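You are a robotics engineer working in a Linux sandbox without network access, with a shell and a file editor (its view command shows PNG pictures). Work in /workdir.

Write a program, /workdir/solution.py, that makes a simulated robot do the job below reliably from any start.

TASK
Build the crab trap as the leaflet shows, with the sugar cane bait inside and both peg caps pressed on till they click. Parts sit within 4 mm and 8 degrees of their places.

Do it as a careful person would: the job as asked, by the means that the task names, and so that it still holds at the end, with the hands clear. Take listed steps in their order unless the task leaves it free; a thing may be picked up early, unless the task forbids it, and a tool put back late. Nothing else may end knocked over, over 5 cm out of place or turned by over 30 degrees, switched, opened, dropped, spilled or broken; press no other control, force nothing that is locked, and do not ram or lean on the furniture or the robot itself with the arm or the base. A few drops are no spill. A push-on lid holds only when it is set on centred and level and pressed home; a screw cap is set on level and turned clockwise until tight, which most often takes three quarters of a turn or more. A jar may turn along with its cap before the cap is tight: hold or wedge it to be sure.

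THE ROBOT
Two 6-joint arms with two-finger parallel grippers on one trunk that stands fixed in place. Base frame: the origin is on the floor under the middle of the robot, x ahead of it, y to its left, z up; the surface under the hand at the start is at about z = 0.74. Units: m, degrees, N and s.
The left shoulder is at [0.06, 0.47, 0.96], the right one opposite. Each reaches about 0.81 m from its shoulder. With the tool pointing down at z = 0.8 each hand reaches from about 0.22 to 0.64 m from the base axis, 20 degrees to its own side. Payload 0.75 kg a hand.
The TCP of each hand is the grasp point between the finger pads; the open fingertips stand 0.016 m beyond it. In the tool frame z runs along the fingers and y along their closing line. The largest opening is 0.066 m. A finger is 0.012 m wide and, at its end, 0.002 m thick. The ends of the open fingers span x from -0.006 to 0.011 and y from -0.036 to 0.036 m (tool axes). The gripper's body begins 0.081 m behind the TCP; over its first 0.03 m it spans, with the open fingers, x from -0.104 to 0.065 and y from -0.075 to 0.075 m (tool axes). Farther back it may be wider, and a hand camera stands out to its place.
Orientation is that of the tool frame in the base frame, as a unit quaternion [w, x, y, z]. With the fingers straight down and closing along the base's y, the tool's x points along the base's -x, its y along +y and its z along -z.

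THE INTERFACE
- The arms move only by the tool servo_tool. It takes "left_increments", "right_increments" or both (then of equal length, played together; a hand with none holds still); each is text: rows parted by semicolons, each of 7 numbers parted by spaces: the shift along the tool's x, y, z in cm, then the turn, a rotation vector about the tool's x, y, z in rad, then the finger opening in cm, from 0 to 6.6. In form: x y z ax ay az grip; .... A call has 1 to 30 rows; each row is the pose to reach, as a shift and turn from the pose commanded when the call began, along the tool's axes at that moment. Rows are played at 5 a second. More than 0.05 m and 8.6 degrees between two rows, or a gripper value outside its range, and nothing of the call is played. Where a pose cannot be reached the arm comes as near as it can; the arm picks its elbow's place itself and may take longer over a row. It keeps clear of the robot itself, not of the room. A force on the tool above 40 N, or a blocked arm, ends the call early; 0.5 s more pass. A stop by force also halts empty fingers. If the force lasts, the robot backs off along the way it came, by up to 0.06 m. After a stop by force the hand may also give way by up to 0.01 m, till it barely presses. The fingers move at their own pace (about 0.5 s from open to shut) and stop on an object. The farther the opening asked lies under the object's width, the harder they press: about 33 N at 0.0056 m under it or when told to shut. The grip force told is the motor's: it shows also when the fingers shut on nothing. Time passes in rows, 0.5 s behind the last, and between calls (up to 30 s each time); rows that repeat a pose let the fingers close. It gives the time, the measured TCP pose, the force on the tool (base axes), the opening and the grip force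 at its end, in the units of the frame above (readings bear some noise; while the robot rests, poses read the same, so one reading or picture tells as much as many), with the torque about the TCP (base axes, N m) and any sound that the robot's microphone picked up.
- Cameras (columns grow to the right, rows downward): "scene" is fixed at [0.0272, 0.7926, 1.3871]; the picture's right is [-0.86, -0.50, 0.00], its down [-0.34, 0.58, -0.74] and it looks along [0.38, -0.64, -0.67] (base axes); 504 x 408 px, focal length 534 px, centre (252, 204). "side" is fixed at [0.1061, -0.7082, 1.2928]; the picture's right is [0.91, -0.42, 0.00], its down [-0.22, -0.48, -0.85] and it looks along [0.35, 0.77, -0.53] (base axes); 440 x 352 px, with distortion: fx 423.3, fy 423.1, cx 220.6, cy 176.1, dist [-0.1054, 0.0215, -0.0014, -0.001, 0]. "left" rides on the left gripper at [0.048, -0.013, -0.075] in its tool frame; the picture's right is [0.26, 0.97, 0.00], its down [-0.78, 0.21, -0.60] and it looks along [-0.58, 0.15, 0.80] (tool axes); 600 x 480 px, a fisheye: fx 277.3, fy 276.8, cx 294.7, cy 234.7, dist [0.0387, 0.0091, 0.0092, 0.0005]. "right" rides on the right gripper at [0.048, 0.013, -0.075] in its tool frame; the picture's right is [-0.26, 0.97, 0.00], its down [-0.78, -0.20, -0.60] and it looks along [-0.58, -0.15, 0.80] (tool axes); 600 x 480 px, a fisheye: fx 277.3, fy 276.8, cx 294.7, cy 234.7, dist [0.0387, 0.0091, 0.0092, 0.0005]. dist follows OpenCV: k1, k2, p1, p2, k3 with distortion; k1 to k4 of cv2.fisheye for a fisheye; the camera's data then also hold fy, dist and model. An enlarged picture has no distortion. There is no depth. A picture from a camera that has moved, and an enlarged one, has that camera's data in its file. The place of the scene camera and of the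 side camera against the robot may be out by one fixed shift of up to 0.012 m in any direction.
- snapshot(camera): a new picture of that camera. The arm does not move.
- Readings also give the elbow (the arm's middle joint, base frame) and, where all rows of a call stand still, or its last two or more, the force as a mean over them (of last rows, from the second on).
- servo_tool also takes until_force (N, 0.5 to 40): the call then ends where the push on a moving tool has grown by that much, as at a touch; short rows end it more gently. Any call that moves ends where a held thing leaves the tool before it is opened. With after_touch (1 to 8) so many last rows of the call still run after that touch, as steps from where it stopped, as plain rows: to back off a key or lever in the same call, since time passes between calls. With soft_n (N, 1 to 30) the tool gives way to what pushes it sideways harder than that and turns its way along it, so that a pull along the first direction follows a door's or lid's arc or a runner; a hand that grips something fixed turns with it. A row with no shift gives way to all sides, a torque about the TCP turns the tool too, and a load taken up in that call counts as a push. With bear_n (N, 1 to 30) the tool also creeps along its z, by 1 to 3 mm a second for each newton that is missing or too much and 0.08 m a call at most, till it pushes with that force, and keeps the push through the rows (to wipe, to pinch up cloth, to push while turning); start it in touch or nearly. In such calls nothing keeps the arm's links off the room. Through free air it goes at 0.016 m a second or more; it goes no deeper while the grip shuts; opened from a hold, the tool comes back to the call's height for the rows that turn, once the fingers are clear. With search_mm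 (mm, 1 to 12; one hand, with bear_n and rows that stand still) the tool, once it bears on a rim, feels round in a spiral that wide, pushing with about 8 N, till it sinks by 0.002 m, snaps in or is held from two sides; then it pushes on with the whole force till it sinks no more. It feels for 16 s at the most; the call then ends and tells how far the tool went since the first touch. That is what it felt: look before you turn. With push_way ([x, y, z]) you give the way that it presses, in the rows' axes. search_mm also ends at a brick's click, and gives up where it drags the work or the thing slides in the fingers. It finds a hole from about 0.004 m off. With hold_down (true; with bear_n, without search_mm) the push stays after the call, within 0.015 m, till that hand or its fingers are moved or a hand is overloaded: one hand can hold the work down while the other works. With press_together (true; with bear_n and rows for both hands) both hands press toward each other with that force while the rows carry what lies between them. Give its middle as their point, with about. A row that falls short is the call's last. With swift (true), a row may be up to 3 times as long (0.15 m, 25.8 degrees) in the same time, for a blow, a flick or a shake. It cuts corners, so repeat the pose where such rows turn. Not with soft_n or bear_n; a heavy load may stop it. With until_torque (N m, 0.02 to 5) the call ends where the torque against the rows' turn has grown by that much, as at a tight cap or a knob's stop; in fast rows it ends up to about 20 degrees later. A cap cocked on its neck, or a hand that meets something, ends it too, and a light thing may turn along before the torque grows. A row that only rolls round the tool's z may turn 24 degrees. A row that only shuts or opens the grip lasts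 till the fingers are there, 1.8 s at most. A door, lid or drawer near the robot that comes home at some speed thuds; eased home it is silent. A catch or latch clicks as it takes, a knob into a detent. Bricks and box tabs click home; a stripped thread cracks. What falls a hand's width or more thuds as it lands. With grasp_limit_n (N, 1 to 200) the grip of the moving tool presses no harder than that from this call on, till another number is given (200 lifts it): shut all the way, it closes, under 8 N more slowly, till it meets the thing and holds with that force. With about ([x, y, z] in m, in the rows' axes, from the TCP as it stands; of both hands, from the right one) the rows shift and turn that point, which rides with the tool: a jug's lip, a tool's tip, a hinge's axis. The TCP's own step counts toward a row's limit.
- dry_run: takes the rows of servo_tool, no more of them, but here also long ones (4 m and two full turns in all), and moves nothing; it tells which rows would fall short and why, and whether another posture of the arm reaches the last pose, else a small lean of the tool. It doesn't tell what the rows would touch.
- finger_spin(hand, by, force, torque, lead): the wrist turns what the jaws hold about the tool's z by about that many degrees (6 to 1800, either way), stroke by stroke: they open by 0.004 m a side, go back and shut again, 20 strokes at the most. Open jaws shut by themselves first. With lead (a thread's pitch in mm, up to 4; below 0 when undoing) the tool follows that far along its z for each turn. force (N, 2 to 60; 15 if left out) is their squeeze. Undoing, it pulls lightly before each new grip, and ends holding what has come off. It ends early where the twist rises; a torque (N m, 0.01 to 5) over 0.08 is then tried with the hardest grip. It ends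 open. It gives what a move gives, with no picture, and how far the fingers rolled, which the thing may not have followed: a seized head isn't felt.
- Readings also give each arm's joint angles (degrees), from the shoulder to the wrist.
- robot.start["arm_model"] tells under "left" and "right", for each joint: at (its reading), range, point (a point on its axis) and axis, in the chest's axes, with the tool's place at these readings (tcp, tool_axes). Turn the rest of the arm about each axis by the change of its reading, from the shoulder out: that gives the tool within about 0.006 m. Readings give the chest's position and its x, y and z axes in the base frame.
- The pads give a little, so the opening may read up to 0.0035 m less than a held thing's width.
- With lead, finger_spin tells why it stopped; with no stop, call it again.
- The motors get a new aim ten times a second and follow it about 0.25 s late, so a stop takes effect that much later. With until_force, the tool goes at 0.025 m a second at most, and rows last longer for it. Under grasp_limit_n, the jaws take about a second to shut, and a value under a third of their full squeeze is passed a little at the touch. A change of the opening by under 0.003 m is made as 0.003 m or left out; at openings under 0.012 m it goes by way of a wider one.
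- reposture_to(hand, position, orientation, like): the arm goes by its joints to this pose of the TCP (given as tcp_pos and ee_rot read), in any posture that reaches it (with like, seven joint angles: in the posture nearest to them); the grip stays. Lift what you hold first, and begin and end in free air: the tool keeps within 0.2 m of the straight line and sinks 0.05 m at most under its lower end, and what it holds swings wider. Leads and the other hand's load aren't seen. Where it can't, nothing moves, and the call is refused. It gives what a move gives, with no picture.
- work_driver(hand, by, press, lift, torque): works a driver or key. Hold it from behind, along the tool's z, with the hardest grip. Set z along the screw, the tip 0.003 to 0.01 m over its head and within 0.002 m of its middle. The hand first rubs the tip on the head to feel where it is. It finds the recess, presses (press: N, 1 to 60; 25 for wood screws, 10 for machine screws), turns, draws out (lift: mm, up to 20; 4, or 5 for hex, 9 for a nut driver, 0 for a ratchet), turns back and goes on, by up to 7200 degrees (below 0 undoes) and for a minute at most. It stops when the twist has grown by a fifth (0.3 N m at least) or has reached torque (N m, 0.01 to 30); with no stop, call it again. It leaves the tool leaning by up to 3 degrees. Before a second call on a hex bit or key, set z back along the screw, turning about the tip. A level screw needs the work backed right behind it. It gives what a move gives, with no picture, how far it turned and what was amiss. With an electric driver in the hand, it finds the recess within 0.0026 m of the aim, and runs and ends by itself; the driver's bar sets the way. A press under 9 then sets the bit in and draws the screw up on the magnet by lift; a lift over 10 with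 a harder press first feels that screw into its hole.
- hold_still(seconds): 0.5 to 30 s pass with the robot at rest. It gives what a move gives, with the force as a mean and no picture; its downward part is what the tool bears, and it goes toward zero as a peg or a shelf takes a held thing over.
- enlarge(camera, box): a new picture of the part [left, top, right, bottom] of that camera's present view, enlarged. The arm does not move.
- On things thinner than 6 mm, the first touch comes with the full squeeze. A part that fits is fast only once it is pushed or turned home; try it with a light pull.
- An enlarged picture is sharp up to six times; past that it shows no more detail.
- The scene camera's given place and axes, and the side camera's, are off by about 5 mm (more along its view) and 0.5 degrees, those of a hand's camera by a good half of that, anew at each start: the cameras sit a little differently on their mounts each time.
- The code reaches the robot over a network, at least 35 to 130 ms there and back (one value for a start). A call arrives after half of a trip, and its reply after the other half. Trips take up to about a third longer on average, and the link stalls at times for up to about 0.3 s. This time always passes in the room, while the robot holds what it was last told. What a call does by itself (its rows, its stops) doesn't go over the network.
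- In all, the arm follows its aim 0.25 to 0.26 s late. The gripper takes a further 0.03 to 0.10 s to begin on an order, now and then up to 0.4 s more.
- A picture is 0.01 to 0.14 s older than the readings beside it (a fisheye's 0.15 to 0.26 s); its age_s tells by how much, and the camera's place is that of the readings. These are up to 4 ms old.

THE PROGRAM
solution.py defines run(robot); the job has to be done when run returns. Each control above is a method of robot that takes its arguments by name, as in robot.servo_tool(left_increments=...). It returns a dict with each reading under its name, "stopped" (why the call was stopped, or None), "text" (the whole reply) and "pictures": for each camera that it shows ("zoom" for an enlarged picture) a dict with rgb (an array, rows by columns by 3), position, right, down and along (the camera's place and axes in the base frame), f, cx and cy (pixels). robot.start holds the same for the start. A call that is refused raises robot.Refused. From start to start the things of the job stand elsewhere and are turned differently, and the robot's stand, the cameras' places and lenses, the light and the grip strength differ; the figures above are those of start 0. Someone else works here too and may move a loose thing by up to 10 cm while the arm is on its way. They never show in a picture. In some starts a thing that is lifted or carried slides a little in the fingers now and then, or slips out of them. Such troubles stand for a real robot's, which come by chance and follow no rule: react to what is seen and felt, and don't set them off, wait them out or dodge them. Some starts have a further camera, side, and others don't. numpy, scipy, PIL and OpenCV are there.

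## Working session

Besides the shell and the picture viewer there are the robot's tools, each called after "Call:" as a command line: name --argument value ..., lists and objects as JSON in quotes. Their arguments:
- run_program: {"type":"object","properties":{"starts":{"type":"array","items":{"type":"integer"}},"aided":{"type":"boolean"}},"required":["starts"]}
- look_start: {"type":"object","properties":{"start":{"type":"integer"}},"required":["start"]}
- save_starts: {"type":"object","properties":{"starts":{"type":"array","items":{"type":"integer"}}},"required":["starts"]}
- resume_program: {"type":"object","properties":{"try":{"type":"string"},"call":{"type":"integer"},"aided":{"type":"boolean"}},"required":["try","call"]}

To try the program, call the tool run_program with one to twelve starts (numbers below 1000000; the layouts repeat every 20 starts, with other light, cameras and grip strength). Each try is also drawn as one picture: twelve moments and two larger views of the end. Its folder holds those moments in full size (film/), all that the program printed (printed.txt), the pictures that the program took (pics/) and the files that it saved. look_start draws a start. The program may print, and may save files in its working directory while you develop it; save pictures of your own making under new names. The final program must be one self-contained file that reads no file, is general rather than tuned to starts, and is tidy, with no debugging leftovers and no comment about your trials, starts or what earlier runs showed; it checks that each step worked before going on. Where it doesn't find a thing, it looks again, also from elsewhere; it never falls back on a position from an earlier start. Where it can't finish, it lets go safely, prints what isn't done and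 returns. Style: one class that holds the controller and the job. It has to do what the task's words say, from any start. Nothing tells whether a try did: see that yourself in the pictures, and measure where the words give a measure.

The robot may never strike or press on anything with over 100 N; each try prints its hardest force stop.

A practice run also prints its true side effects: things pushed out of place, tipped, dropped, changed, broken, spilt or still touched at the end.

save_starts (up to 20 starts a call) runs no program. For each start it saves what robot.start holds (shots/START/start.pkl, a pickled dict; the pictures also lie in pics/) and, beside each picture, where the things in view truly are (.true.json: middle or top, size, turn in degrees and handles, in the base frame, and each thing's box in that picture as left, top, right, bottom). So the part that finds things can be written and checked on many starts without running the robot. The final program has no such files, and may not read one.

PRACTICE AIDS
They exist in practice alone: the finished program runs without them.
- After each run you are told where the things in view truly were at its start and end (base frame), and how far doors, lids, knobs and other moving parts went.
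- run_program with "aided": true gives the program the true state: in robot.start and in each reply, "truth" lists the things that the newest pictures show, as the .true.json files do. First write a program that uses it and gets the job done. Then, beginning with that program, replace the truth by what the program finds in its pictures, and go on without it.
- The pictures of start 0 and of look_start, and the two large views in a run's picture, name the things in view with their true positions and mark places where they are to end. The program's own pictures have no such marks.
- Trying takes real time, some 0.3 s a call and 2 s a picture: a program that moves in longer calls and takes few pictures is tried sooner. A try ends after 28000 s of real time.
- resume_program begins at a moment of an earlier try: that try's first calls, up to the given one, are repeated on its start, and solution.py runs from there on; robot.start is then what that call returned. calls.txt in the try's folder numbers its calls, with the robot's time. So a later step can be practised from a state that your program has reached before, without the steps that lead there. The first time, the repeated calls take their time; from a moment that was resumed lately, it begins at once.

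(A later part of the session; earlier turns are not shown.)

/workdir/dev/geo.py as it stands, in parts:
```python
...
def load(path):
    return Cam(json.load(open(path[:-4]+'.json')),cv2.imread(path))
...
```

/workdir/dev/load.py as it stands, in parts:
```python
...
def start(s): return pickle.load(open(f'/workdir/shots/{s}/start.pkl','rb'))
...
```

```bash
cd /workdir; ls runs/038_start170 runs/038_start170/*/ ; cat runs/038_start170/printed.txt | grep -v '^\s*$' | head -30; cat src/b_geom.py
```

```text
runs/038_start170:
film
film.png
pics
printed.txt
solution.py
start.pkl

runs/038_start170/film/:
00_0s.png
01_0s.png
02_0s.png
03_0s.png
04_0s.png
05_0s.png
06_0s.png
07_0s.png
08_0s.png
09_0s.png
10_0s.png
11_0s.png

runs/038_start170/pics/:
000_left.json
000_left.png
000_right.json
000_right.png
000_scene.json
000_scene.png
000_side.json
000_side.png
Traceback (most recent call last):
  File "solution.py", line 2507, in run
    pickle.dump({k:v for k,v in robot.start.items() if k!='pictures'},open('start.pkl','wb')); b=Dev(Spy(robot)); t0=time.process_time()
                                                                                                 ~~~^^^^^^^^^^^^
  File "solution.py", line 632, in __init__
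    self.begin()
    ~~~~~~~~~~^^
  File "solution.py", line 643, in begin
    self.calibrate_mount(self.view(arm, start["pictures"][arm.hand]))
    ~~~~~~~~~~~~~~~~~~~~^^^^^^^^^^^^^^^^^^^^^^^^^^^^^^^^^^^^^^^^^^^^^
  File "solution.py", line 1001, in calibrate_mount
    fit = self.fit(bare, [fingers], tool, link @ self.covariance @ link.T)
  File "solution.py", line 897, in fit
    pose = self.search(view, group, start, prior) if guess is None else guess
           ~~~~~~~~~~~^^^^^^^^^^^^^^^^^^^^^^^^^^^
  File "solution.py", line 866, in search
    values, vectors = np.linalg.eigh(prior)
                      ~~~~~~~~~~~~~~^^^^^^^
numpy.linalg.LinAlgError: Eigenvalues did not converge
# The fingers as the hand camera sees them (y counts from the pad): straight edges, by which
# the camera's mount is calibrated, and convex pieces that cover them.
FINGER_EDGES = np.array([
    (7.96, 0, 16.12, -0.75, -0.09, 15.99), (-1.02, -0.13, 16.09, -10.51, 2.55, -10.26),
    (-10.52, 2.55, -10.25, -24.44, 6.42, -49.26), (2.66, 1.72, -1.22, -16.55, 6.97, -54.53),
    (2.34, 1.63, -0.57, 10.39, 5.97, -41.93), (8.7, -0.28, 17.17, 18.01, 5.34, -32.85),
    (8.47, 1.71, 17.06, 18.6, 22.9, -32.65), (-17.45, 6.97, -55.74, 10.96, 7.47, -55.62)])
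FINGER_PIECES = (
    [(8.5, 0, 16.5), (-1.2, 0, 16.5), (8.5, 2, 16.5), (-1, 2, 16), (18.5, 5.5, -35),
     (19, 24, -33), (-27, 6.5, -55), (-20, 24, -55)],
    [(x, y, z) for x, z in ((18, -35), (24, -41), (26.5, -45), (27.3, -49), (26, -54), (20, -59),
                            (-26, -58)) for y in (6.5, 26)],
    [(x, y, z) for x in (-20, 20) for y in (7.5, 26.5) for z in (-55, -76)])

# Colours as (lowest hue, highest hue, lowest saturation, highest saturation, lowest value).
PAINTS = {
    "dark wood": (6, 32, 0.33, 1.1, 0.05), "wood": (12, 34, 0.3, 1.1, 0.1),
    "pale wood": (29, 56, 0.19, 1.1, 0.12), "red": (-12, 18, 0.26, 1.1, 0.15),
    "cane": (46, 82, 0.22, 1.1, 0.12), "green": (90, 165, 0.27, 1.1, 0.08),
    "blue": (185, 235, 0.32, 1.1, 0.08), "white": (-180, 360, -1, 0.17, 0.4),
}


def corners(box):
    return np.array(list(itertools.product(*np.reshape(box, (3, 2)))), float)


def box_edges(box, step):
    """Points along a box's twelve edges, and the axis that each runs along."""
    points, axes = [], []
    for axis in range(3):
        spans = [box[2 * i:2 * i + 2] for i in range(3)]
        low, high = spans[axis]
        count = max(1, round((high - low) / step))
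        spans[axis] = low + (high - low) * (np.arange(count) + 0.5) / count
        points += itertools.product(*spans)
        axes += [axis] * (4 * count)
    return np.array(points, float), np.array(axes)


def circle(x, y, radius, z, count):
    """Points on a level circle, and its directions there."""
    angle = np.arange(count) * 2 * np.pi / count
    cos, sin = np.cos(angle), np.sin(angle)
    return np.c_[x + radius * cos, y + radius * sin, np.full(count, z)], np.c_[-sin, cos, 0 * cos]


def build_shape(paint, trim=None, boxes=(), turned=(), holes=(), bevel=0.0):
    """Samples a shape's edges, its turned faces and points just inside and outside it.

    An edge sample is a point, the edge's direction and the normals of the two faces there.
    The paint is that of the first piece, the trim that of the others where it differs.
    """
    boxes = np.array(boxes, float).reshape(-1, 6)
    edges, inner, faces, cylinders = [], [], [], []
    for box in boxes:
        points, axes = box_edges(box, 2.0)
        along, u, v = (np.eye(3)[(axes + i) % 3] for i in range(3))
        quarters = np.array([(1, 1), (1, -1), (-1, -1), (-1, 1)])
        around = np.stack([points + 0.2 * (a * u + b * v) + 0.013 * along
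                           for a, b in quarters])[:, :, None]
        solid = ((around > boxes[:, 0::2]) & (around < boxes[:, 1::2])).all(-1).any(-1)
        out = -quarters[solid.argmax(0)] * (solid.sum(0) == 1)[:, None]
        edges.append(np.c_[points, along, out[:, :1] * u, out[:, 1:] * v][solid.sum(0) % 2 == 1])
        inner.append(box_edges(box + np.tile([2, -2], 3), 8.0)[0])
    for x, y, profile in turned:
        normals = [(0, -1), *unit(np.diff(profile, axis=0))[:, ::-1] * (1, -1), (0, 1)]
        for (r, z), below, above in zip(profile, normals, normals[1:]):
            ring, along = circle(x, y, r, z, max(1, round(np.pi * r)))
            outward = np.cross(along, (0, 0, 1))
            edges.append(np.hstack([ring, along] + [outward * radial + (0, 0, upward)
                                                    for radial, upward in (below, above)]))
        for (r0, z0), (r1, z1) in zip(profile, profile[1:]):
            cylinders.append((x, y, min(r0, r1), z0, z1))
            slope = np.array([r1 - r0, z1 - z0])
            count = max(1, round(length(slope) / 2))
            for r, z in (r0, z0) + np.outer((np.arange(count) + 0.5) / count, slope):
                faces.append((x, y, r, z, *unit(slope)))
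                inner.append(circle(x, y, max(r - 2, 0), z, 5)[0])
    edges += [np.pad(np.hstack(circle(*hole, round(np.pi * hole[2]))), ((0, 0), (0, 6)))
              for hole in holes]
    edges = np.vstack(edges)
    keys = np.round(edges[:, :3] + 0.21 * edges[:, 3:6])
    edges = edges[np.unique(keys, axis=0, return_index=True)[1]]
    coats = [list(PAINTS).index(trim if trim and i else paint) for i in range(len(inner))]
    inner = np.vstack([np.c_[points, np.full(len(points), coat)]
                       for points, coat in zip(inner, coats)])
    order = np.random.default_rng(0).permutation
    inner = order(inner)[:70]
    bounds = np.array(list(boxes) + [(x - r, x + r, y - r, y + r, z0, z1)
                                     for x, y, r, z0, z1 in cylinders])
    low, high = bounds[:, 0::2].min(0), bounds[:, 1::2].max(0)
    balls = np.vstack([box_edges(box, 30.0)[0] for box in bounds] + list(map(corners, bounds)))
    return SimpleNamespace(
        bevel=bevel, boxes=boxes, cylinders=cylinders, faces=np.array(faces).reshape(-1, 6),
        edges=order(edges), inner=inner[:, :3], coats=inner[:, 3].astype(int), paint=coats[0],
        outer=order(box_edges(np.c_[low - 5, high + 5].ravel(), 10.0)[0])[:32],
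        bounds=bounds, middle=(low + high) / 2, size=high - low,
        lying=shift(z=high[0]) @ turn("y", 90) @ shift(z=-high[2] / 2),
        reversed=shift(z=high[2]) @ turn("x", 180),
        balls=np.pad(balls, ((0, 0), (0, 1))))


def contour(shape, eye):
    """Points and directions along which the turned faces pass out of sight of the eye."""
    x, y, radius, z, run, rise = shape.faces.T
    dx, dy = eye[0] - x, eye[1] - y
    cosine = (radius + run / rise * (eye[2] - z)) / (np.hypot(dx, dy) + 1e-9)
    found = []
    for side in (1, -1):
        angle = np.arctan2(dy, dx) + side * np.arccos(np.clip(cosine, -1, 1))
        cos, sin = np.cos(angle), np.sin(angle)
        found.append(np.c_[x + radius * cos, y + radius * sin, z,
                           run * cos, run * sin, rise][abs(cosine) < 1])
    return np.pad(np.vstack(found), ((0, 0), (0, 6)))


def facing(edges, eye):
    """For edge samples: 0 where the shape passes out of sight, 1 at a crease, -1 at the back."""
    first, second = (((eye - edges[:, :3]) * edges[:, i:i + 3]).sum(1) for i in (6, 9))
    return np.sign(first) * (first * second > 0)


def rounded(edges, bevel, eye):
    """Where the eye sees edge samples, given that the edges are rounded off."""
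    points, along, first, second = np.split(edges, 4, axis=1)
    corner, grazing = first + second, unit(np.cross(along, eye - points))
    outward = grazing * np.sign((grazing * corner).sum(1))[:, None]
    outward = np.where(facing(edges, eye)[:, None] > 0, unit(corner), outward)
    return points + bevel * (outward - corner)


def hidden(shape, points, eye):
    """Which of the points the shape hides from the eye; all in the shape's axes."""
    skin = 0.15
    ray = eye - points
    ray[abs(ray) < 1e-9] = 1e-9
    first = (shape.boxes[:, 0::2] + skin - points[:, None]) / ray[:, None]
    second = (shape.boxes[:, 1::2] - skin - points[:, None]) / ray[:, None]
    enter, leave = np.minimum(first, second).max(2), np.maximum(first, second).min(2)
    result = ((leave > np.maximum(enter, 0)) & (enter < 1)).any(1)
    square = (ray[:, :2] ** 2).sum(1)
    for x, y, radius, z0, z1 in shape.cylinders:
        offset = points[:, :2] - (x, y)
        middle = -(offset * ray[:, :2]).sum(1) / square
        half = np.sqrt(np.maximum(
            middle ** 2 - ((offset ** 2).sum(1) - (radius - skin) ** 2) / square, 0))
        ends = (np.array([[z0 + skin], [z1 - skin]]) - points[:, 2]) / ray[:, 2]
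        enter = np.maximum(middle - half, ends.min(0))
        result |= (np.minimum(middle + half, ends.max(0)) > np.maximum(enter, 0)) & (enter < 1)
    return result


def clearance(poses, balls, obstacles):
    """For each pose, the smallest gap between its balls and obstacles, each (pose, boxes)."""
    centres = apply(poses, balls[:, :3])
    gaps = np.full(len(poses), 60.0)
    for pose, boxes in obstacles:
        local = apply(inverse(pose), centres)
        outside = np.maximum(boxes[:, 0::2].min(0) - local, local - boxes[:, 1::2].max(0))
        rows, columns = np.nonzero(outside.max(-1) - balls[:, 3] < gaps[:, None])
        near = local[rows, columns, None]
        beyond = np.maximum(boxes[:, 0::2] - near, near - boxes[:, 1::2])
        distance = length(np.maximum(beyond, 0)) + np.minimum(beyond.max(-1), 0)
        np.minimum.at(gaps, rows, distance.min(-1) - balls[columns, 3])
    return gaps


def hand_balls(opening):
    finger = FINGER_BALLS + (0, opening / 2, 0, 0)
    return np.vstack([finger, finger * (1, -1, 1, 1), BODY_BALLS])


def between(first, last, count):
    """Evenly spaced poses from first to last, both included."""
    twist = difference(last, first)
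    return np.array([twisted(first, share * twist) for share in np.linspace(0, 1, count)])


def project(view, points):
    """Pixels of points given in the fisheye camera's axes."""
    radius = np.hypot(points[..., 0], points[..., 1]) + 1e-9
    angle = np.arctan2(radius, points[..., 2])
    bent = angle * np.polyval(view.lens, angle * angle)
    return points[..., :2] * (bent / radius)[..., None] * view.focal + view.centre


def pixel_values(image, pixels, *layers):
    """Nearest pixels of an image whose border holds the value for what lies outside."""
    columns = np.clip(pixels[..., 0] + 0.5, 0, image.shape[1] - 1).astype(int)
    rows = np.clip(pixels[..., 1] + 0.5, 0, image.shape[0] - 1).astype(int)
    return image[(rows, columns, *layers)]


def edge_offsets(view, pixels, normals, width):
    """How far along their normals the picture's edges lie from the pixels, with weights."""
    reach = np.ceil(2.5 * width) + 1.5
    steps = np.arange(-reach, reach + 0.1, 0.5)
    across = pixels[:, None] + steps[:, None] * normals[:, None]
    along = normals[:, None, ::-1] * (1, -1)
    profile = np.mean([cv2.remap(view.image, (across + k * along).astype(np.float32), None,
                                 cv2.INTER_LINEAR, borderMode=cv2.BORDER_REPLICATE)
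                       for k in range(-2, 3)], axis=0)
    slope = length(profile[:, 4:] - profile[:, :-4])
    before, here, after = slope[:, :-2], slope[:, 1:-1], slope[:, 2:]
    peak = (here >= before) & (here > after)
    bend = np.minimum(before - 2 * here + after, -1e-6)
    place = steps[3:-3] + peak * 0.25 * (before - after) / bend
    faint = 7 + 0.1 * profile[:, 3:-3].mean(2)
    support = peak * here ** 2 / (here ** 2 + faint ** 2) * np.exp(-0.5 * (place / width) ** 2)
    total = support.sum(1)
    return (support * place).sum(1) / (total + 1e-9), total / (total + 0.2)


def bins_of(normals):
    """The layers of the edge map for edges with these normals."""
    return np.round(np.arctan2(normals[..., 1], normals[..., 0]) / np.pi * 8).astype(int) % 8


def edge_map(view, blur):
    """Edge strength above its surroundings, blurred, for each of eight directions."""
    if not view.edges:
        gx, gy = (cv2.Sobel(view.image, cv2.CV_32F, *order) / 4 for order in ((1, 0), (0, 1)))
        xx, xy, yy = (gx * gx).sum(2), (gx * gy).sum(2), (gy * gy).sum(2)
        faint = 10 + 0.12 * view.image.mean(2)
        layers = []
        for angle in np.arange(8) * np.pi / 8:
            cos, sin = float(np.cos(angle)), float(np.sin(angle))
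            square = np.maximum(cos * cos * xx + 2 * cos * sin * xy + sin * sin * yy, 0)
            layers.append((square / (xx + yy + 1e-3)) ** 4 * square / (square + faint ** 2))
        view.edges[0] = np.dstack(layers) * view.clear[..., None]
    if blur not in view.edges:
        near = cv2.GaussianBlur(view.edges[0], (0, 0), blur)
        around = cv2.blur(near, (round(8 * blur) + 9,) * 2)
        view.edges[blur] = (near - around) * view.clear[..., None]
    return view.edges[blur]


def paint_map(view):
    """How well each pixel has each of the colours, from 0 to 1.

    The cane's cut end takes on the tint of any shade, and is told as a small bright spot.
    """
    hue, saturation, value = cv2.split(cv2.cvtColor(view.image / 255, cv2.COLOR_RGB2HSV))
    hue, saturation = np.where(hue > 300, hue - 360, hue), saturation * value / (value + 0.16)
    margins = np.dstack([
        np.minimum.reduce([(hue - low) / 6, (high - hue) / 6, (saturation - pale) / 0.1,
                           (rich - saturation) / 0.1, (value / dark - 1) * 2])
        for low, high, pale, rich, dark in PAINTS.values()])
    ground = 0.01 + np.maximum(*(cv2.morphologyEx(value, cv2.MORPH_OPEN, np.ones(line, np.uint8))
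                                 for line in ((1, 49), (49, 1))))
    cut_end = np.minimum.reduce([(hue - 33) / 6, (170 - hue) / 6, (value / ground - 1.15) / 0.2])
    cane = margins[..., list(PAINTS).index("cane")]
    np.maximum(cane, np.minimum(cut_end, 0.3), out=cane)
    return np.where(view.clear[..., None], np.clip(margins + 0.5, 0, 1), 0.3)
```

```bash
cd /workdir; cat src/c_vision.py | sed -n 1,200p
```

```text
class Trouble(Exception):
    """Something did not go as it should; lost is a thing that has to be sought for that."""

    def __init__(self, message, lost=None):
        super().__init__(message)
        self.lost = lost


class Node(SimpleNamespace):
    """A pose in the tree of what is known; it equals only itself."""

    __eq__, __ne__, __hash__ = object.__eq__, object.__ne__, object.__hash__


class CrabTrapBuilder:
    """Sees the parts, moves the arms and builds the trap."""

    # Uncertainties, as three shifts and three turns.
    JOINT_DOUBT = (0.6, 0.8, 0.8, 1.8, 1.8, 3.0)
    SAG_DOUBT = (0.7, 0.7, 0.7, 0.15, 0.15, 0.15)
    MOUNT_DOUBT = (3.0, 3.0, 3.5, 0.3, 0.3, 0.3)
    SHAPE_DOUBT = (0.12, 0.12, 0.12, 0.06, 0.06, 0.06)
    TRAP_DOUBT = (0.8, 0.8, 0.8, 0.3, 0.3, 0.4)

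    def __init__(self, robot):
        self.robot, self.reply = robot, robot.start
        self.random = np.random.default_rng(0)
        self.shapes = {kind: build_shape(**shape) for kind, shape in SHAPES.items()}
        self.heard, self.slid, self.hints, self.inspected = "", False, {}, []
        self.begin()

    # ---- What is known: a tree of poses with one covariance ----

    def begin(self):
        """Knows nothing but the latest readings and how the cameras sit on the hands."""
        start, latest = self.robot.start, self.reply
        self.covariance, self.nodes, self.things, self.jumps = np.zeros((0, 0)), [], [], 0
        self.arms = [self.new_arm(hand) for hand in HANDS]
        self.read(start)
        for arm in self.arms:
            self.calibrate_mount(self.view(arm, start["pictures"][arm.hand]))
        self.read(latest)

    def new_node(self, parent, pose, **fields):
        first = len(self.covariance)
        self.covariance = np.pad(self.covariance, (0, 6))
        node = Node(slot=slice(first, first + 6), parent=parent, pose=pose, **fields)
        self.nodes.append(node)
        return node

    def new_arm(self, hand):
        start = self.robot.start
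        read, picture = self.read_pose(start, hand), start["pictures"][hand]
        camera = shift(*picture["position"] * 1000)
        camera[:3, :3] = Rotation.from_matrix(
            np.c_[picture["right"], picture["down"], picture["along"]]).as_matrix()
        arm = self.new_node(None, read, hand=hand, offsets=np.zeros(6), command=read,
                            anchored=False, q=joint_angles(hand, read), opening=66.0, held=None,
                            span=0.0, slide=np.zeros(6), cast=np.ones(3, np.float32), setbacks=[])
        arm.tool = self.new_node(arm, shift(), shape=self.shapes["hand"])
        arm.camera = self.new_node(arm.tool, inverse(read) @ camera)
        self.covariance[arm.slot, arm.slot] = np.diag(np.radians(self.JOINT_DOUBT) ** 2)
        self.doubt(arm.tool, self.SAG_DOUBT)
        self.doubt(arm.camera, self.MOUNT_DOUBT)
        return arm

    def new_thing(self, kind, pose):
        thing = self.new_node(None, pose, kind=kind, shape=self.shapes[kind], fitted=False,
                              relays=0, misses=0)
        self.things.append(thing)
        return thing

    def other(self, arm):
        return self.arms[arm is self.arms[0]]

    def all(self, kind):
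        return [thing for thing in self.things if thing.kind == kind]

    def group(self, thing):
        """A thing and the parts that ride on it."""
        return [thing] + [part for part in self.things if part.parent is thing]

    def stand(self, thing):
        """The rack or the tray, whichever a part of this kind is kept on."""
        return self.all("rack" if thing.kind in PLATES else "tray")[0]

    def trap(self):
        return [part for frame in self.all("frame") for part in self.group(frame)]

    @staticmethod
    def read_pose(reply, hand):
        pose = shift(*np.array(reply[hand + "_tcp_pos"]) * 1000)
        pose[:3, :3] = Rotation.from_quat(np.roll(reply[hand + "_ee_rot"], -1)).as_matrix()
        return pose

    def read(self, reply):
        """Takes in a reply's readings. An arm's sag is forgotten as its posture changes."""
        self.reply, self.proofs = reply, {}
        self.heard += str(reply.get("heard") or "")
        for arm in self.arms:
            q = joint_angles(arm.hand, self.read_pose(reply, arm.hand))
            if np.isnan(q).any():
                side = -1 if arm.hand == "left" else 1
                q = np.delete(reply[arm.hand + "_joint angles"], 2) * (side, 1, 1, side, 1, side)
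            keep = np.exp(-length(q - arm.q) / 60)
            self.doubt(arm.tool, np.sqrt(1 - keep ** 2) * np.array(self.SAG_DOUBT), keep)
            arm.tool.pose = twisted(shift(), keep * difference(arm.tool.pose, shift()))
            arm.q, arm.pose = q, tool_pose(arm.hand, q + arm.offsets)
            arm.width = reply[arm.hand + "_width"] * 1000

    def where(self, node):
        return shift() if node is None else self.where(node.parent) @ node.pose

    @staticmethod
    def spread(sigma, lever=(0, 0, 0)):
        """Covariance of a twist whose turns are about a point at -lever from its origin."""
        root = np.diag(np.r_[sigma[:3], np.radians(sigma[3:])])
        root[:3, 3:] = np.cross(root[3:, 3:], lever).T
        return root @ root.T

    def doubt(self, node, sigma, keep=1.0, pivot=None):
        """Makes a pose less certain, in its parent's axes; keep scales what was known."""
        self.covariance[node.slot] *= keep
        self.covariance[:, node.slot] *= keep
        lever = np.zeros(3) if pivot is None else node.pose[:3, 3] - pivot
        self.covariance[node.slot, node.slot] += self.spread(sigma, lever)

    def attach(self, thing, parent, pose, sigma, pivot=None):
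        thing.parent, thing.pose = parent, pose
        self.doubt(thing, sigma, 0.0, pivot)

    def sensitivity(self, node, point):
        """How a point that rides on a node shifts and turns with each unknown."""
        result = np.zeros((6, len(self.covariance)))
        while node is not None:
            if hasattr(node, "offsets"):
                result[:, node.slot] = jacobian(node.hand, node.q + node.offsets, point)
            else:
                axes = self.where(node.parent)[:3, :3].T
                result[:, node.slot] = np.block([
                    [axes, 0 * axes], [np.cross(axes, point - self.where(node)[:3, 3]), axes]]).T
            node = node.parent
        return result

    def learn(self, link, fit):
        """Kalman update by a fit; link tells how the fitted pose depends on the unknowns."""
        gain = self.covariance @ link.T
        change = gain @ fit.pull
        self.covariance -= gain @ fit.weight @ gain.T
        self.covariance = (self.covariance + self.covariance.T) / 2
        for node in self.nodes:
            if hasattr(node, "offsets"):
                node.offsets += np.degrees(change[node.slot])
                node.pose = tool_pose(node.hand, node.q + node.offsets)
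            else:
                node.pose = twisted(node.pose, change[node.slot])

    # ---- Seeing ----

    def view(self, arm, picture=None):
        """A picture of the hand's camera, evenly exposed, with the fingers masked."""
        picture = picture or self.robot.snapshot(camera=arm.hand)["pictures"][arm.hand]
        view = SimpleNamespace(
            arm=arm, edges={}, lens=np.r_[picture["dist"][::-1], 1],
            focal=np.array([picture["f"], picture["fy"]]),
            centre=np.array([picture["cx"], picture["cy"]]) - 0.5)
        image = cv2.GaussianBlur(picture["rgb"].astype(np.float32), (0, 0), 0.7) / arm.cast
        view.clear = self.clear_pixels(view, image.shape[:2])
        view.image = image * float(np.clip(95 / np.median(image[view.clear]), 0.8, 2.0))
        view.paints, view.tones = paint_map(view), np.log(view.image + 15)
        return view

    def clear_pixels(self, view, size):
        """The pixels that show the room, not the fingers or the lens's dark rim."""
        rows, columns = np.indices(size)
        mask = (np.hypot(columns - view.centre[0], rows - view.centre[1]) > 315) | (rows > 440)
        mask = np.pad(mask[1:-1, 1:-1], 1, constant_values=True).astype(np.uint8)
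        for piece, side in itertools.product(FINGER_PIECES, (1, -1)):
            points = apply(inverse(view.arm.camera.pose),
                           np.add(piece, (0, view.arm.width / 2, 0)) * (1, side, 1))
            ahead = points[points[:, 2] >= 1]
            cuts = [ahead + (point - ahead) * (ahead[:, 2:] - 1) / (ahead[:, 2:] - point[2])
                    for point in points[points[:, 2] < 1]]
            points = np.vstack([ahead] + cuts)
            order = cv2.convexHull(np.float32(points[:, :2] / points[:, 2:]), returnPoints=False)
            hull = unit(points[order.ravel()])
            rim = np.linspace(hull, np.roll(hull, -1, 0), 8, axis=1).reshape(-1, 3)
            cv2.fillPoly(mask, [np.round(project(view, rim)).astype(np.int32)], 1)
        return cv2.dilate(mask, np.ones((7, 7), np.uint8)) == 0

    def pixels(self, view, points):
        return project(view, apply(inverse(self.where(view.arm.camera)), points))

    def in_sight(self, view, thing, points, moved):
        """Indices of a thing's points that nothing else hides; moved holds poses on trial."""
        camera = self.where(view.arm.camera)
        seen = np.flatnonzero(pixel_values(view.clear, self.pixels(view, points))
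                              & ~hidden(PLATFORM, points, camera[:3, 3]))
        for other in self.things + [self.other(view.arm).tool]:
            if other is not thing and len(seen):
```

```bash
cd /workdir; python3 - <<'E'
import pickle,numpy as np
s=pickle.load(open('runs/038_start170/start.pkl','rb'))
for k,v in s.items():
    if k not in('text','truth','arm_model'): print(k,v)
E
sed -n 1,175p src/a_head.py
```

```text
stopped None
time 0.0
left_tcp_pos [0.3518, -0.0162, 0.9541]
left_ee_rot [-0.01, 0.004, 1.0, 0.015]
left_force [1.3, -0.7, -1.4]
left_ft_torque [0.09, 0.1, 0.02]
left_width 0.066
left_grip_force 0.0
left_joint angles [59.0, 59.9, 0.0, 11.6, 0.1, 110.5, 58.6]
left_elbow [0.2091, 0.2221, 1.0589]
right_tcp_pos [0.4322, -0.3783, 1.0001]
right_ee_rot [-0.009, -0.002, 1.0, -0.003]
right_force [-0.5, 0.5, 0.1]
right_ft_torque [0.0, 0.0, 0.0]
right_width 0.066
right_grip_force 0.1
right_joint angles [13.9, 6.3, 0.0, 93.6, 0.0, 81.2, 13.7]
right_elbow [0.1499, -0.4478, 1.252]
chest position [0.0, 0.0001, 0.9602]
chest axes [[1.0, 0.0, 0.0], [0.0, 1.0, 0.0], [0.0, 0.0, 1.0]]
"""Builds the crab trap with two arms, guided by the hand cameras.

Lengths are in mm and angles in degrees unless said otherwise. Poses are 4x4
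matrices. Every thing has a measured shape whose edges are fitted to the
pictures; one Kalman filter holds the things' poses together with the errors of
the arms' joints and camera mounts.
"""
import contextlib
import itertools
from types import SimpleNamespace

import cv2
import numpy as np
from scipy.sparse import csr_matrix
from scipy.sparse.csgraph import dijkstra
from scipy.spatial.transform import Rotation

HANDS = ("left", "right")
TABLE = 740.0
DOWN = np.diag([-1.0, 1.0, -1.0, 1.0])


def shift(x=0.0, y=0.0, z=0.0):
    """Pure translation."""
    pose = np.eye(4)
    pose[:3, 3] = x, y, z
    return pose


def turn(axis, angle):
    """Rotation about the x, y or z axis; an array of angles gives an array of poses."""
    angle = np.radians(angle)
    i, j = {"x": (1, 2), "y": (2, 0), "z": (0, 1)}[axis]
    pose = np.tile(np.eye(4), np.shape(angle) + (1, 1))
    pose[..., i, i] = pose[..., j, j] = np.cos(angle)
    pose[..., j, i] = np.sin(angle)
    pose[..., i, j] = -np.sin(angle)
    return pose


def inverse(pose):
    return np.linalg.inv(pose)


def apply(pose, points):
    """Points carried by a pose, or by each of an array of poses."""
    points = np.asarray(points, float)
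    if points.ndim == 1:
        return pose[..., :3, :3] @ points + pose[..., :3, 3]
    return points @ np.swapaxes(pose[..., :3, :3], -1, -2) + pose[..., None, :3, 3]


def twisted(pose, twist):
    """The pose shifted by twist[:3] and turned about its origin by twist[3:] (rad)."""
    result = pose.copy()
    result[:3, :3] = Rotation.from_rotvec(twist[3:]).as_matrix() @ pose[:3, :3]
    result[:3, 3] += twist[:3]
    return result


def difference(goal, pose):
    """The twist that takes pose to goal."""
    rotation = Rotation.from_matrix(goal[:3, :3] @ pose[:3, :3].T)
    return np.r_[goal[:3, 3] - pose[:3, 3], rotation.as_rotvec()]


def heading(pose):
    return np.degrees(np.arctan2(pose[1, 0], pose[0, 0]))


def level(pose, height):
    """The pose stood upright at this height."""
    return shift(*pose[:2, 3], height) @ turn("z", heading(pose))


def lies(pose):
    return pose[..., 2, 2] < 0.5


def length(vectors):
    return np.linalg.norm(vectors, axis=-1)


def unit(vectors):
    return vectors / (length(vectors)[..., None] + 1e-12)


def both_sides(boxes):
    """The boxes and their mirror images in y."""
    return [box for x0, x1, y0, y1, z0, z1 in boxes
            for box in ((x0, x1, y0, y1, z0, z1), (x0, x1, -y1, -y0, z0, z1))]


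def holed_bar(x0, x1, half_width, z0, z1, holes):
    """Boxes of a bar along x with square holes, each given as (x, half its width)."""
    boxes = []
    for x, half in holes:
        boxes.append((x0, x - half, -half_width, half_width, z0, z1))
        boxes += both_sides([(x - half, x + half, half, half_width, z0, z1)])
        x0 = x + half
    return boxes + [(x0, x1, -half_width, half_width, z0, z1)]


def grooved_posts(end, top):
    """Boxes of the frame's two posts at its +x or -x end."""
    plan = ((107.7, 124.4, 42.6, 59.2), (100.5, 107.7, 51.9, 59.2),
            (117.1, 124.4, 35.4, 42.6), (100.5, 107.7, 35.4, 42.6))
    return both_sides([(*sorted((end * x0, end * x1)), y0, y1, 15, top)
                       for x0, x1, y0, y1 in plan])


# Shapes stand on z = 0. Boxes are (x0, x1, y0, y1, z0, z1), turned pieces are
# (x, y, profile of (radius, z)) and the rims of round holes (x, y, radius, z).
PEGS = ((-112.4, 47.2), (-112.4, -47.2))
SHAPES = {
    "frame": dict(
        paint="dark wood",
        boxes=[(-125, 125, -60, 60, 0, 15)] + grooved_posts(1, 132) + grooved_posts(-1, 91.2),
        turned=[(x, y, ((4, 91.2), (4, 112.8), (3.2, 114))) for x, y in PEGS]
        + [(-62, 0, ((2.3, 15), (2.3, 35)))]),
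    "bait": dict(paint="cane", turned=[(0, 0, ((12, 0), (12, 40)))]),
    "board": dict(paint="wood", bevel=1.2, boxes=[(-106.5, 106.5, -4, 4, 0, 75)]),
    "grille": dict(
        paint="pale wood", bevel=0.6,
        boxes=[(-30.7, 30.7, -4, 4, 0, 12.5), (-30.7, 30.7, -4, 4, 62.5, 75),
               (-41.5, -30.7, -4, 4, 0, 75), (30.7, 41.5, -4, 4, 0, 75)]),
    "roof": dict(
        paint="wood", trim="pale wood",
        boxes=[(-111.5, 111.5, -60, 60, 0, 9.6)]
        + holed_bar(-76.5, 98.6, 14, 9.6, 26, ((-48.5, 6.4), (13.5, 5.9))),
        holes=[(-99, y, 4.7, 9.6) for _, y in PEGS]),
    "cap": dict(
        paint="dark wood", turned=[(0, 0, ((10.4, 0), (10.4, 16.5), (7.5, 18.8), (0.5, 20)))]),
    "door": dict(
        paint="red", bevel=0.6,
        boxes=[(-41.5, 41.5, -4, 4, 0, 126), (-41.5, -7.3, -4, 4, 126, 140),
               (7.3, 41.5, -4, 4, 126, 140)]),
    "rest": dict(
        paint="blue",
        boxes=[(-5.4, 5.4, -5.4, 5.4, 0, 20), (-8.8, 8.8, -14, 14, 20, 45.3)]
        + both_sides([(-8.8, 8.8, 7.1, 14, 45.3, 63)])),
    "lever": dict(
        paint="green", bevel=0.3,
        boxes=[(-84, 104.5, -6, 6, 0, 12), (-47.3, -41.9, -11, 11, 0, 12),
               (-20.1, -14.7, -11, 11, 0, 12)],
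        turned=[(-93, 0, ((11.4, 0), (11.4, 12)))],
        holes=[(-93, 0, 6.2, 12)]),
    "stick": dict(
        paint="white",
        turned=[(0, 0, ((4.6, 0), (4.6, 100))), (0, 0, ((11.1, 100), (11.1, 115.5), (8, 119)))]),
    "tray": dict(
        paint="pale wood",
        boxes=[(-168, 82, -22, 78, 0, 8), (22, 32, 41, 73, 8, 18), (-108, -98, 41, 73, 8, 18)]
        + holed_bar(-68, 17, 14, 8, 32, ((-51.4, 6.2), (0, 5.3)))),
    "rack": dict(
        paint="pale wood", bevel=0.7,
        boxes=[(-115, 115, -85, 85, 0, 8), (-100, 100, 4.6, 14.7, 8, 25.5),
               (-100, 100, -14.7, -4.6, 8, 25.5)]
        + both_sides([(-100, 100, 47.3, 57.4, 8, 25.5), (-100, 100, 66.6, 76.7, 8, 25.5)])),
}
SHAPES["hand"] = dict(
    paint="white",
    boxes=[(-15, 15, -36, 36, -25, 16), (-27, 27, -60, 60, -72, -25), (-35, 68, -78, 78, -105, -72),
           (-114, -35, -31, 31, -145, -95), (-45, 35, -36, 36, -236, -105)])
SHAPES["stocked rack"] = dict(
    paint="pale wood", trim="wood", bevel=1.0,
    boxes=SHAPES["rack"]["boxes"][:1] + [(-106.5, 106.5, y - 4, y + 4, 8, 83) for y in (-62, 0)])
ROUND = ("bait", "cap", "stick")
SMALL = ("bait", "cap", "rest")
PLATES = ("board", "grille", "door")
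STANDS = ("tray", "rack")
RACK_SLOTS = (-62, 0, 62)
# The turns about its own upright that leave a part looking the same.
ALIKE = {**dict.fromkeys(SHAPES, (0,)), **dict.fromkeys(PLATES + ("rest",), (0, 180)),
         **dict.fromkeys(ROUND, range(0, 360, 15))}
```

```bash
cd /workdir; sed -n 175,345p src/a_head.py
```

```text
         **dict.fromkeys(ROUND, range(0, 360, 15))}

# The leaflet's steps, and each part's seats in the frame.
STEPS = ("bait", "board", "board", "grille", "roof", "cap", "cap", "door", "rest", "lever", "stick")
KIT = ("tray", "frame", "roof", "rack", "board", "board", "door", "grille", "lever", "stick",
       "rest", "bait", "cap", "cap")
SEATS = {
    "bait": [shift(-62, 0, 15.5)],
    "board": [shift(0, y, 15) for _, y in PEGS],
    "grille": [shift(-112.4, 0, 15) @ turn("z", 90)],
    "roof": [shift(-13.4, 0, 91.2)],
    "cap": [shift(x, y, 100.8) for x, y in PEGS],
    "door": [shift(112.4, 0, 15) @ turn("z", 90)],
    "rest": [shift(0, 0, 97.2)],
    "lever": [shift(31, 0, 142.5)],
    "stick": [shift(-62, 0, 55)],
}


def new_gate(rim, sways, x=0.0, pivot=None, host=None):
    """A narrow place on a part's way in, in the frame or in a host that is fitted to it.

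    The part meets it with its point at x, at the height rim above the seat. It is felt for by
    these sways, which turn the part about its point at pivot where that is already held.
    """
    return SimpleNamespace(rim=rim, sways=sways, x=x, pivot=pivot, host=host)


def zigzag(across, along):
    """Sways to and fro across a slot, which grow and spread out along it."""
    swing = (-1) ** np.arange(16) * np.linspace(1, 1.5, 16)
    spread = np.repeat((0, 0, 0.5, -0.5, 1, -1, 0.7, -0.7), 2)
    return np.outer(swing, across) + np.outer(spread, along)


def star(radius):
    """Sways that pass near the middle from all sides."""
    angle = np.radians(np.arange(18) * 160)
    return np.c_[np.cos(angle), np.sin(angle)] * np.linspace(0.4, 1, 18)[:, None] * radius


GATES = {
    "bait": [new_gate(22, star(4))],
    "board": [new_gate(117, zigzag((0, 3), (0, 0)), 106.5),
              new_gate(76.2, zigzag((0, 3), (0, 0)), -106.5, pivot=106.5)],
    "grille": [new_gate(99, zigzag((0, 1), (0, 1))), new_gate(76.2, zigzag((3, 0), (0, 1.5)))],
    "roof": [new_gate(22.8, star(4.5), -99)],
    "cap": [new_gate(13.2, star(4))],
    "door": [new_gate(117, zigzag((3, 0), (0, 2)))],
    "rest": [new_gate(20, star(4), host="roof")],
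    "lever": [new_gate(17.7, zigzag((0, 2), (1.5, 0)), -31, host="rest"),
              new_gate(12.5, zigzag((0, 2.5), (0, 0)), 81.4, pivot=-31)],
    "stick": [new_gate(99.5, star(0), host="lever"), new_gate(62.2, star(1.5), host="roof")],
}
# These parts have play in their seats, which adds up unless each is set to the middle of its own.
CENTRED, MIDDLE = ("roof", "rest", "lever", "stick"), new_gate(0, ())
# The gates on a part's way back to where it stood: into the rack, the tray's hole or onto a top.
OPEN_GATE = new_gate(5, ())
HOME_GATES = {"stick": new_gate(24, star(2)),
              **dict.fromkeys(PLATES, new_gate(17.5, zigzag((0, 3), (0, 0))))}
# Shifts along the frame on the way in, as (heights, shifts): they keep a part's end off the posts.
DETOURS = {"board": ((60, 70, 99, 108), (0, 1.5, 1.5, -2.5)), "roof": ((32, 40), (0, -4))}

# How a part is gripped: its width between the pads and the places (x, y, z) of the grip.
GRIPS = {
    "frame": (24, [(x, y, z) for x, z in ((112.4, 116), (-112.4, 75)) for _, y in PEGS]),
    "bait": (24, [(0, 0, 30)]),
    "board": (8, [(x, 0, 58) for x in (-62, -45, -25, 0, 25, 45, 62)]),
    "grille": (8, [(x, 0, 65) for x in (-30, -15, 0, 15, 30)]),
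    "roof": (28, [(0, 0, 20.5)]),
    "cap": (21, [(0, 0, 12.5)]),
    "door": (8, [(x, 0, z) for x in (-25, 0, 25) for z in (114, 100)]),
    "rest": (28, [(0, 0, 46)]),
    "lever": (12, [(8, 0, 11), (8, 0, 12.5), (25, 0, 11), (25, 0, 12.5), (45, 0, 14)]),
    "stick": (22, [(0, 0, 110)]),
}
# Where there is no other way, the hand may lean over a pad to take a part.
LEANS = {**dict.fromkeys(("grille", "door"), range(-24, 25, 8)),
         **dict.fromkeys(("rest", "lever"), range(-20, 21, 4))}
APPROACH = 19  # The fingers open this much wider than what they are to take.
PAD = np.array([3.0, 0.0, 8.0])
CAMERA = np.array([48.0, 0.0, -75.0])

# The hand as balls (x, y, z, radius) in tool axes; a finger's y counts from its pad.
FINGER_BALLS = np.array([
    (0.5, 2, 13, 3), (6, 2, 13, 3), (-2, 5, 2, 5), (7, 5, 2, 5), (-4, 9, -12, 8), (7, 9, -12, 8),
    (-9, 13, -30, 10), (9, 13, -30, 10), (-17, 16, -50, 11), (0, 16, -50, 11), (17, 16, -50, 11),
    (-12, 16, -68, 10), (10, 16, -68, 10)])
BODY_BALLS = np.array(
    [(x, y, -88, 16) for x in (-18, 10) for y in (-62, -31, 0, 31, 62)]
    + [(x, y, z, r) for x, z, r in ((55, -84, 13), (-94, -116, 20), (-72, -124, 20))
       for y in (-11, 11)]
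    + [(35, 0, -90, 12), (-8, 0, -125, 36), (-5, 0, -165, 34), (0, 0, -200, 36)])

# What to keep off, in the tray's axes: the leaflets on their stands at the back of the bench,
# each a slab from (y, z) to (y, z) between two x, and the neighbours' work at both ends.
LEAFLETS = (((243, 0), (435, 265), -190, 230), ((245, 265), (437, 0), 234, 660),
            ((260, 0), (295, 195), 277, 610), ((245, 265), (437, 0), -620, -194),
            ((260, 0), (295, 195), -570, -230))
NEIGHBOURS = ((-700, -240, -12, 205, 0, 36), (-700, -310, -35, 250, 0, 70),
              (760, 1200, -100, 400, 0, 250), (234, 660, 243, 440, 0, 4))
OVERHANG = 25
BENCH = (-350, 690, -105 - OVERHANG, 243)
MAP_CELL = 2.0
SPOT_SPINS = range(0, 360, 30)
# Looks at the bench, as (x, y, distance, tilt) in the tray's axes. Until the tray is seen they
# are aimed at the bench in front of the left arm.
LOOKOUTS = ((-30, 60, 440, 15), (230, 60, 440, 15), (490, 130, 400, 15), (-150, 0, 380, 0),
            (100, 0, 380, 0), (350, 0, 380, 0), (-130, 150, 340, 10), (120, 150, 340, 10),
            (350, 150, 340, 10), (560, 60, 360, 10), (280, 100, 400, 35), (0, 60, 400, 35))
FIRST_GLANCE = shift(320, 280, TABLE) @ turn("z", -90)
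PLATFORM = SimpleNamespace(boxes=np.array([(-300, 172, -900, 900, 0, 833)]), cylinders=())
ROBOT_BOXES = np.vstack([PLATFORM.boxes, both_sides(
    [(0, 160, 432, 508, 0, 894), (0, 145, 405, 535, 0, 894), (0, 125, 405, 535, 0, 1000)])])
ROBOT_GUARD = 7  # The arms keep this far off these by themselves, going by their readings.
LINK_BOX = np.array([(-40, 75, -45, 45, -30, 330)])
TABLE_BOX = (172, 2000, -2000, 2000, 0, TABLE)

JOINT_RANGE = np.array([(-175, 175), (-104, 70), (2, 178), (-175, 175), (-105, 126), (-175, 175)])
SHOULDERS = {"left": np.array([60.0, 470.0, 960.0]), "right": np.array([60.0, -470.0, 960.0])}
JOINT_STIFFNESS = np.array([300, 300, 300, 60, 60, 60])  # N m / rad
UPPER_ARM, FOREARM, WRIST_TO_TCP = (60.0, 0.0, 300.0), 300.0, 199.7


def joint_frames(hand, q):
    """Frames of the six joints and of the tool for joint angles q[..., 6]."""
    q = np.moveaxis(np.asarray(q, float), -1, 0)
    links = (shift(*SHOULDERS[hand]), shift(), shift(*UPPER_ARM),
             shift(z=FOREARM), shift(), shift())
    frames = [np.eye(4)]
    for link, axis, angle in zip(links, "zyyzyz", q):
        frames.append(frames[-1] @ link @ turn(axis, angle))
    return frames[1:] + [frames[-1] @ shift(z=WRIST_TO_TCP)]


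def tool_pose(hand, q):
    return joint_frames(hand, q)[-1]


def jacobian(hand, q, point):
    """How a point on the tool shifts and turns with each joint."""
    frames = np.array(joint_frames(hand, q))
    axes = frames[range(6), :3, (2, 1, 1, 2, 1, 2)]
    return np.c_[np.cross(axes, point - frames[:6, :3, 3]), axes].T


def joint_angles(hand, pose):
    """Elbow-up joint angles for tool poses, NaN where there are none."""
    x, y, z = np.moveaxis(apply(pose, (0, 0, -WRIST_TO_TCP)) - SHOULDERS[hand], -1, 0)
    upper, crank = np.hypot(UPPER_ARM[0], UPPER_ARM[2]), np.arctan2(UPPER_ARM[0], UPPER_ARM[2])
    cosine = (x * x + y * y + z * z - upper ** 2 - FOREARM ** 2) / (2 * upper * FOREARM)
    bend = np.arccos(np.where(abs(cosine) < 1, cosine, np.nan))
    lean = np.arctan2(np.hypot(x, y), z) - np.arctan2(FOREARM * np.sin(bend),
                                                      upper + FOREARM * np.cos(bend))
    waist, shoulder, elbow = np.degrees([np.arctan2(y, x), lean - crank, bend + crank])
    wrist = np.swapaxes(turn("z", waist) @ turn("y", shoulder + elbow), -1, -2) @ pose
    roll, pitch, spin = np.degrees([np.arctan2(wrist[..., 1, 2], wrist[..., 0, 2]),
                                    np.arccos(np.clip(wrist[..., 2, 2], -1, 1)),
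                                    np.arctan2(wrist[..., 2, 1], -wrist[..., 2, 0])])
    return np.stack([waist, shoulder, elbow, roll, pitch, spin], -1)


def within_limits(q, margin):
    return ((q > JOINT_RANGE[:, 0] + margin) & (q < JOINT_RANGE[:, 1] - margin)).all(-1)


def reachable(q):
    """Whether joint angles keep clear of the limits, a straight elbow and a straight wrist."""
    return within_limits(q, 8) & (q[..., 2] > 27) & (q[..., 4] > 15) & (abs(q[..., 3]) < 80)
```

```bash
cd /workdir; cat src/e_motion.py src/y_run.py
```

```text
    # ---- Moving ----

    @staticmethod
    def commanded(arm, q):
        """The pose to command for these true joint angles, given the joints' sag and friction."""
        frames = joint_frames(arm.hand, q)
        elbow, hand = (apply(inverse(frames[0]), point)[0]
                       for point in (frames[2][:3, 3], apply(frames[5], (0, 0, 80))))
        sag = np.array([0, 0.00195 * hand + 0.0012 * elbow, 0.00195 * (hand - elbow), 0, 0, 0])
        friction = (0.29, 0.22, 0.2, 0.14, 0.15, 0.3) + 0.42 * abs(sag)
        aims = q - arm.offsets - sag + friction * arm.slide
        return tool_pose(arm.hand, np.clip(aims, *(JOINT_RANGE + (0.5, -0.5)).T))

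    def anchor(self, arm):
        """Holds the tool where it is, in free air, by a command whose pose is known."""
        if not arm.anchored:
            arm.command = self.commanded(arm, arm.q + arm.offsets)
            rotation = np.roll(Rotation.from_matrix(arm.command[:3, :3]).as_quat(), 1)
            try:
                self.read(self.robot.reposture_to(
                    hand=arm.hand, position=(arm.command[:3, 3] / 1000).tolist(),
                    orientation=rotation.tolist()))
                arm.anchored = True
            except self.robot.Refused:
                arm.command = tool_pose(arm.hand, arm.q)

    def send(self, arm, commands, opening=None, **options):
        """Plays commanded poses, a row each if they are near enough; tells why not, if not."""
        arm.opening = arm.opening if opening is None else float(np.clip(opening, 0, 66))
        poses = [arm.command]
        for goal in commands:
            step = difference(goal, poses[-1])
            parts = int(max(length(step[:3]) / 48, length(step[3:]) / 0.146)) + 1
            poses += list(between(poses[-1], goal, parts + 1)[1:])
        for first in range(1, len(poses), 30):
            batch = np.array(poses[first:first + 30])
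            rows = [(*difference(step, shift()) * (0.1, 0.1, 0.1, 1, 1, 1), arm.opening / 10)
                    for step in inverse(arm.command) @ batch]
            text = "; ".join(" ".join(f"{value:.5f}" for value in row) for row in rows)
            reply = self.robot.servo_tool(**{arm.hand + "_increments": text}, **options)
            self.read(reply)
            arm.command = batch[-1]
            if reply["stopped"]:
                arm.command, arm.anchored = tool_pose(arm.hand, arm.q), False
                return reply["stopped"]
            for key in reply:
                if "out of reach" in key:
                    arm.command, arm.anchored = self.commanded(arm, arm.q + arm.offsets), False
                    return reply[key]
        return None

    def follow(self, arm, path, opening=None, rest=0):
        """Leads the joints along true joint angles, a row each, against their friction."""
        commands, last = [], arm.q + arm.offsets
        for q in path:
            push = np.clip((q - last) / 0.12, -1, 1)
            arm.slide, last = push + (1 - abs(push)) * 0.7 * arm.slide, q
            commands.append(self.commanded(arm, q))
        if stopped := self.send(arm, commands + commands[-1:] * rest, opening):
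            raise self.setback(arm, f"the {arm.hand} arm was stopped: {stopped}")

    def setback(self, arm, message, lost=None):
        """A trouble with an arm's present pose, which plans will avoid from now on."""
        arm.setbacks.append(self.where(arm.tool))
        arm.anchored = False
        return Trouble(message, lost)

    @staticmethod
    def paced(arm, path, pace):
        """A dense joint path cut into rows of at most pace mm, the last ones shorter."""
        poses = tool_pose(arm.hand, path)
        turns = Rotation.from_matrix(poses[1:, :3, :3] @ np.swapaxes(poses[:-1, :3, :3], 1, 2))
        rows = np.maximum(length(np.diff(poses[:, :3, 3], axis=0)) / pace, turns.magnitude() / 0.13)
        rows = np.r_[0, np.cumsum(rows + 1e-9)]
        ease = min(1.0, rows[-1] / 3)
        marks = np.linspace(0, rows[-1] - ease, int(rows[-1] - ease) + 2)[1:]
        marks = np.r_[marks, rows[-1] - ease / 3, rows[-1]] if ease > 0.5 else np.r_[rows[-1]]
        return np.stack([np.interp(marks, rows, angles) for angles in path.T], axis=1)

    def angles(self, arm, poses):
        """True joint angles that bring the tool to these poses."""
        q = joint_angles(arm.hand, poses @ inverse(arm.tool.pose))
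        if not within_limits(q - arm.offsets, -1).all():
            raise Trouble(f"the {arm.hand} arm does not reach there")
        return q

    def glide(self, arm, goal, pace=15.0, opening=None, rest=0):
        """Moves the tool straight to a pose."""
        path = self.angles(arm, between(self.where(arm.tool), goal, 12))
        self.follow(arm, self.paced(arm, path, pace), opening, rest)

    def settle(self, arm, goal, across=1.5, height=2.0, tries=4):
        """Corrects the tool's place until it is near enough to a pose."""
        for _ in range(tries):
            error = difference(goal, self.where(arm.tool))
            if length(error[:2]) < across and abs(error[2]) < height:
                return
            self.follow(arm, [self.angles(arm, goal)])
        if length(difference(goal, self.where(arm.tool))[:3]) > 3:
            arm.anchored = False

    def grip(self, arm, opening, rows=3, **options):
        self.send(arm, [arm.command] * rows, opening, **options)

    def surroundings(self):
        """The robot's stand, the table and what else must be kept off."""
        found = [(shift(), np.vstack([ROBOT_BOXES, TABLE_BOX]))]
        for tray in self.all("tray"):
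            found.append((tray.pose, np.array(NEIGHBOURS)))
            for (y0, z0), (y1, z1), x0, x1 in LEAFLETS:
                slope = turn("x", np.degrees(np.arctan2(z1 - z0, y1 - y0)))
                found.append((tray.pose @ shift(0, y0, z0) @ slope,
                              np.array([(x0, x1, 0, np.hypot(y1 - y0, z1 - z0), -3, 3)])))
        return found

    def solids(self, things):
        return [(self.where(thing), thing.shape.bounds) for thing in things]

    def obstacles(self, *without):
        return self.surroundings() + self.solids(t for t in self.things if t not in without)

    @staticmethod
    def limbs(arm, q):
        """An arm at these joint angles as obstacles."""
        frames = joint_frames(arm.hand, q)
        return [(frames[1], LINK_BOX), (frames[2], LINK_BOX), (frames[6], arm.tool.shape.boxes)]

    @staticmethod
    def room(arm, poses, balls, obstacles):
        """The gaps between a hand at these poses and the obstacles or the robot's own guard."""
        read = tool_pose(arm.hand, joint_angles(arm.hand, poses) - arm.offsets)
        return np.minimum(clearance(poses, balls, obstacles),
                          clearance(read, balls, [(shift(), ROBOT_BOXES)]) - ROBOT_GUARD)

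    @staticmethod
    def raised(arm, pose, height, back):
        """Joint angles with the tool at this height, drawn back at least so far to the shoulder."""
        inward = unit((SHOULDERS[arm.hand] - pose[:3, 3]) * (1, 1, 0))
        lifted = [shift(*inward[:2] * pull, max(0, height - pose[2, 3])) @ pose
                  for pull in range(back, 200, 10)]
        q = joint_angles(arm.hand, np.array(lifted))
        return np.clip(q[np.argmax(q[:, 2] > 24)], *(JOINT_RANGE + (6, -6)).T + arm.offsets)

    @staticmethod
    def balls(arm, opening=0):
        """The hand and its load as balls in tool axes."""
        balls = hand_balls(max(arm.width, opening))
        if arm.held:
            load = arm.held.shape.balls
            balls = np.vstack([balls, np.c_[apply(arm.held.pose, load[:, :3]), load[:, 3]]])
        return balls

    def free_way(self, arm, goal, balls):
        """Joint angles at the corners of a way to a pose that keeps the balls off everything."""
        start, first, last = self.where(arm.tool), arm.q + arm.offsets, self.angles(arm, goal)
        other = self.other(arm)
        obstacles = self.obstacles(arm.held) + self.limbs(other, other.q + other.offsets)
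        ends = clearance(np.array([start, goal]), balls, obstacles)

        def shortfall(bends):
            count = 48 // (len(bends) - 1)
            path = np.vstack([np.linspace(a, b, count) for a, b in zip(bends, bends[1:])])
            poses = tool_pose(arm.hand, path)
            gone = np.r_[0, np.cumsum(length(np.diff(poses[:, :3, 3], axis=0)))]
            wanted = np.minimum(*(np.minimum(28, gap + 0.2 * np.maximum(way - 25, 0))
                                  for gap, way in zip(ends, (gone, gone[-1] - gone))))
            return np.maximum(wanted - clearance(poses, balls, obstacles), 0)

        options = [np.array([first, last])]
        for out, back, lift in itertools.product((0, 70), (0, 70), range(40, 241, 40)):
            height = min(start[2, 3], goal[2, 3]) + lift
            options.append(np.array([first, self.raised(arm, start, height, out),
                                     self.raised(arm, goal, height, back), last]))
        best, least = None, np.full(1, np.inf)
        for attempt in range(500):
            if attempt < len(options):
                bends = options[attempt]
            else:
                bends = np.linspace(first, last, 4) if len(best) == 2 else best.copy()
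                bends = bends if len(bends) == 5 else np.insert(bends, 2, bends[1:3].mean(0), 0)
                bends[self.random.integers(1, 4)] += self.random.normal(
                    0, self.random.choice((0.3, 1, 2)) * np.array((4, 4, 6, 6, 8, 10)))
                if not reachable(bends[1:-1] + (0, 0, 5, 0, 0, 0)).all():
                    continue
            lack = least if np.isnan(bends).any() else shortfall(bends)
            if length(lack) + lack.max() < length(least) + least.max():
                best, least = bends, lack
            if least.max() < 3:
                break
        self.note("travel", arm, attempt, least.max(), ends)
        if least.max() > 15:
            arm.setbacks.append(goal)
            raise Trouble(f"the {arm.hand} arm has no free way")
        return best

    def travel(self, arm, goal, opening=None, rest=2):
        """Takes the tool to a pose by a way that keeps it and its load off everything."""
        self.anchor(arm)
        bends = self.free_way(arm, goal, self.balls(arm, opening or 0))
        legs = [self.paced(arm, np.linspace(a, b, 14), 34.0) for a, b in zip(bends, bends[1:])]
        self.follow(arm, np.vstack(legs), opening, rest)

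    def make_way(self, arm):
        """Parks every arm but this one at its own side."""
        for other in self.arms:
            park = shift(*SHOULDERS[other.hand] + (230, 0, 120)) @ DOWN
            if other is not arm and length(difference(park, self.where(other.tool))[:3]) > 60:
                self.travel(other, park, rest=0)


def run(robot):
    CrabTrapBuilder(robot).build()
```

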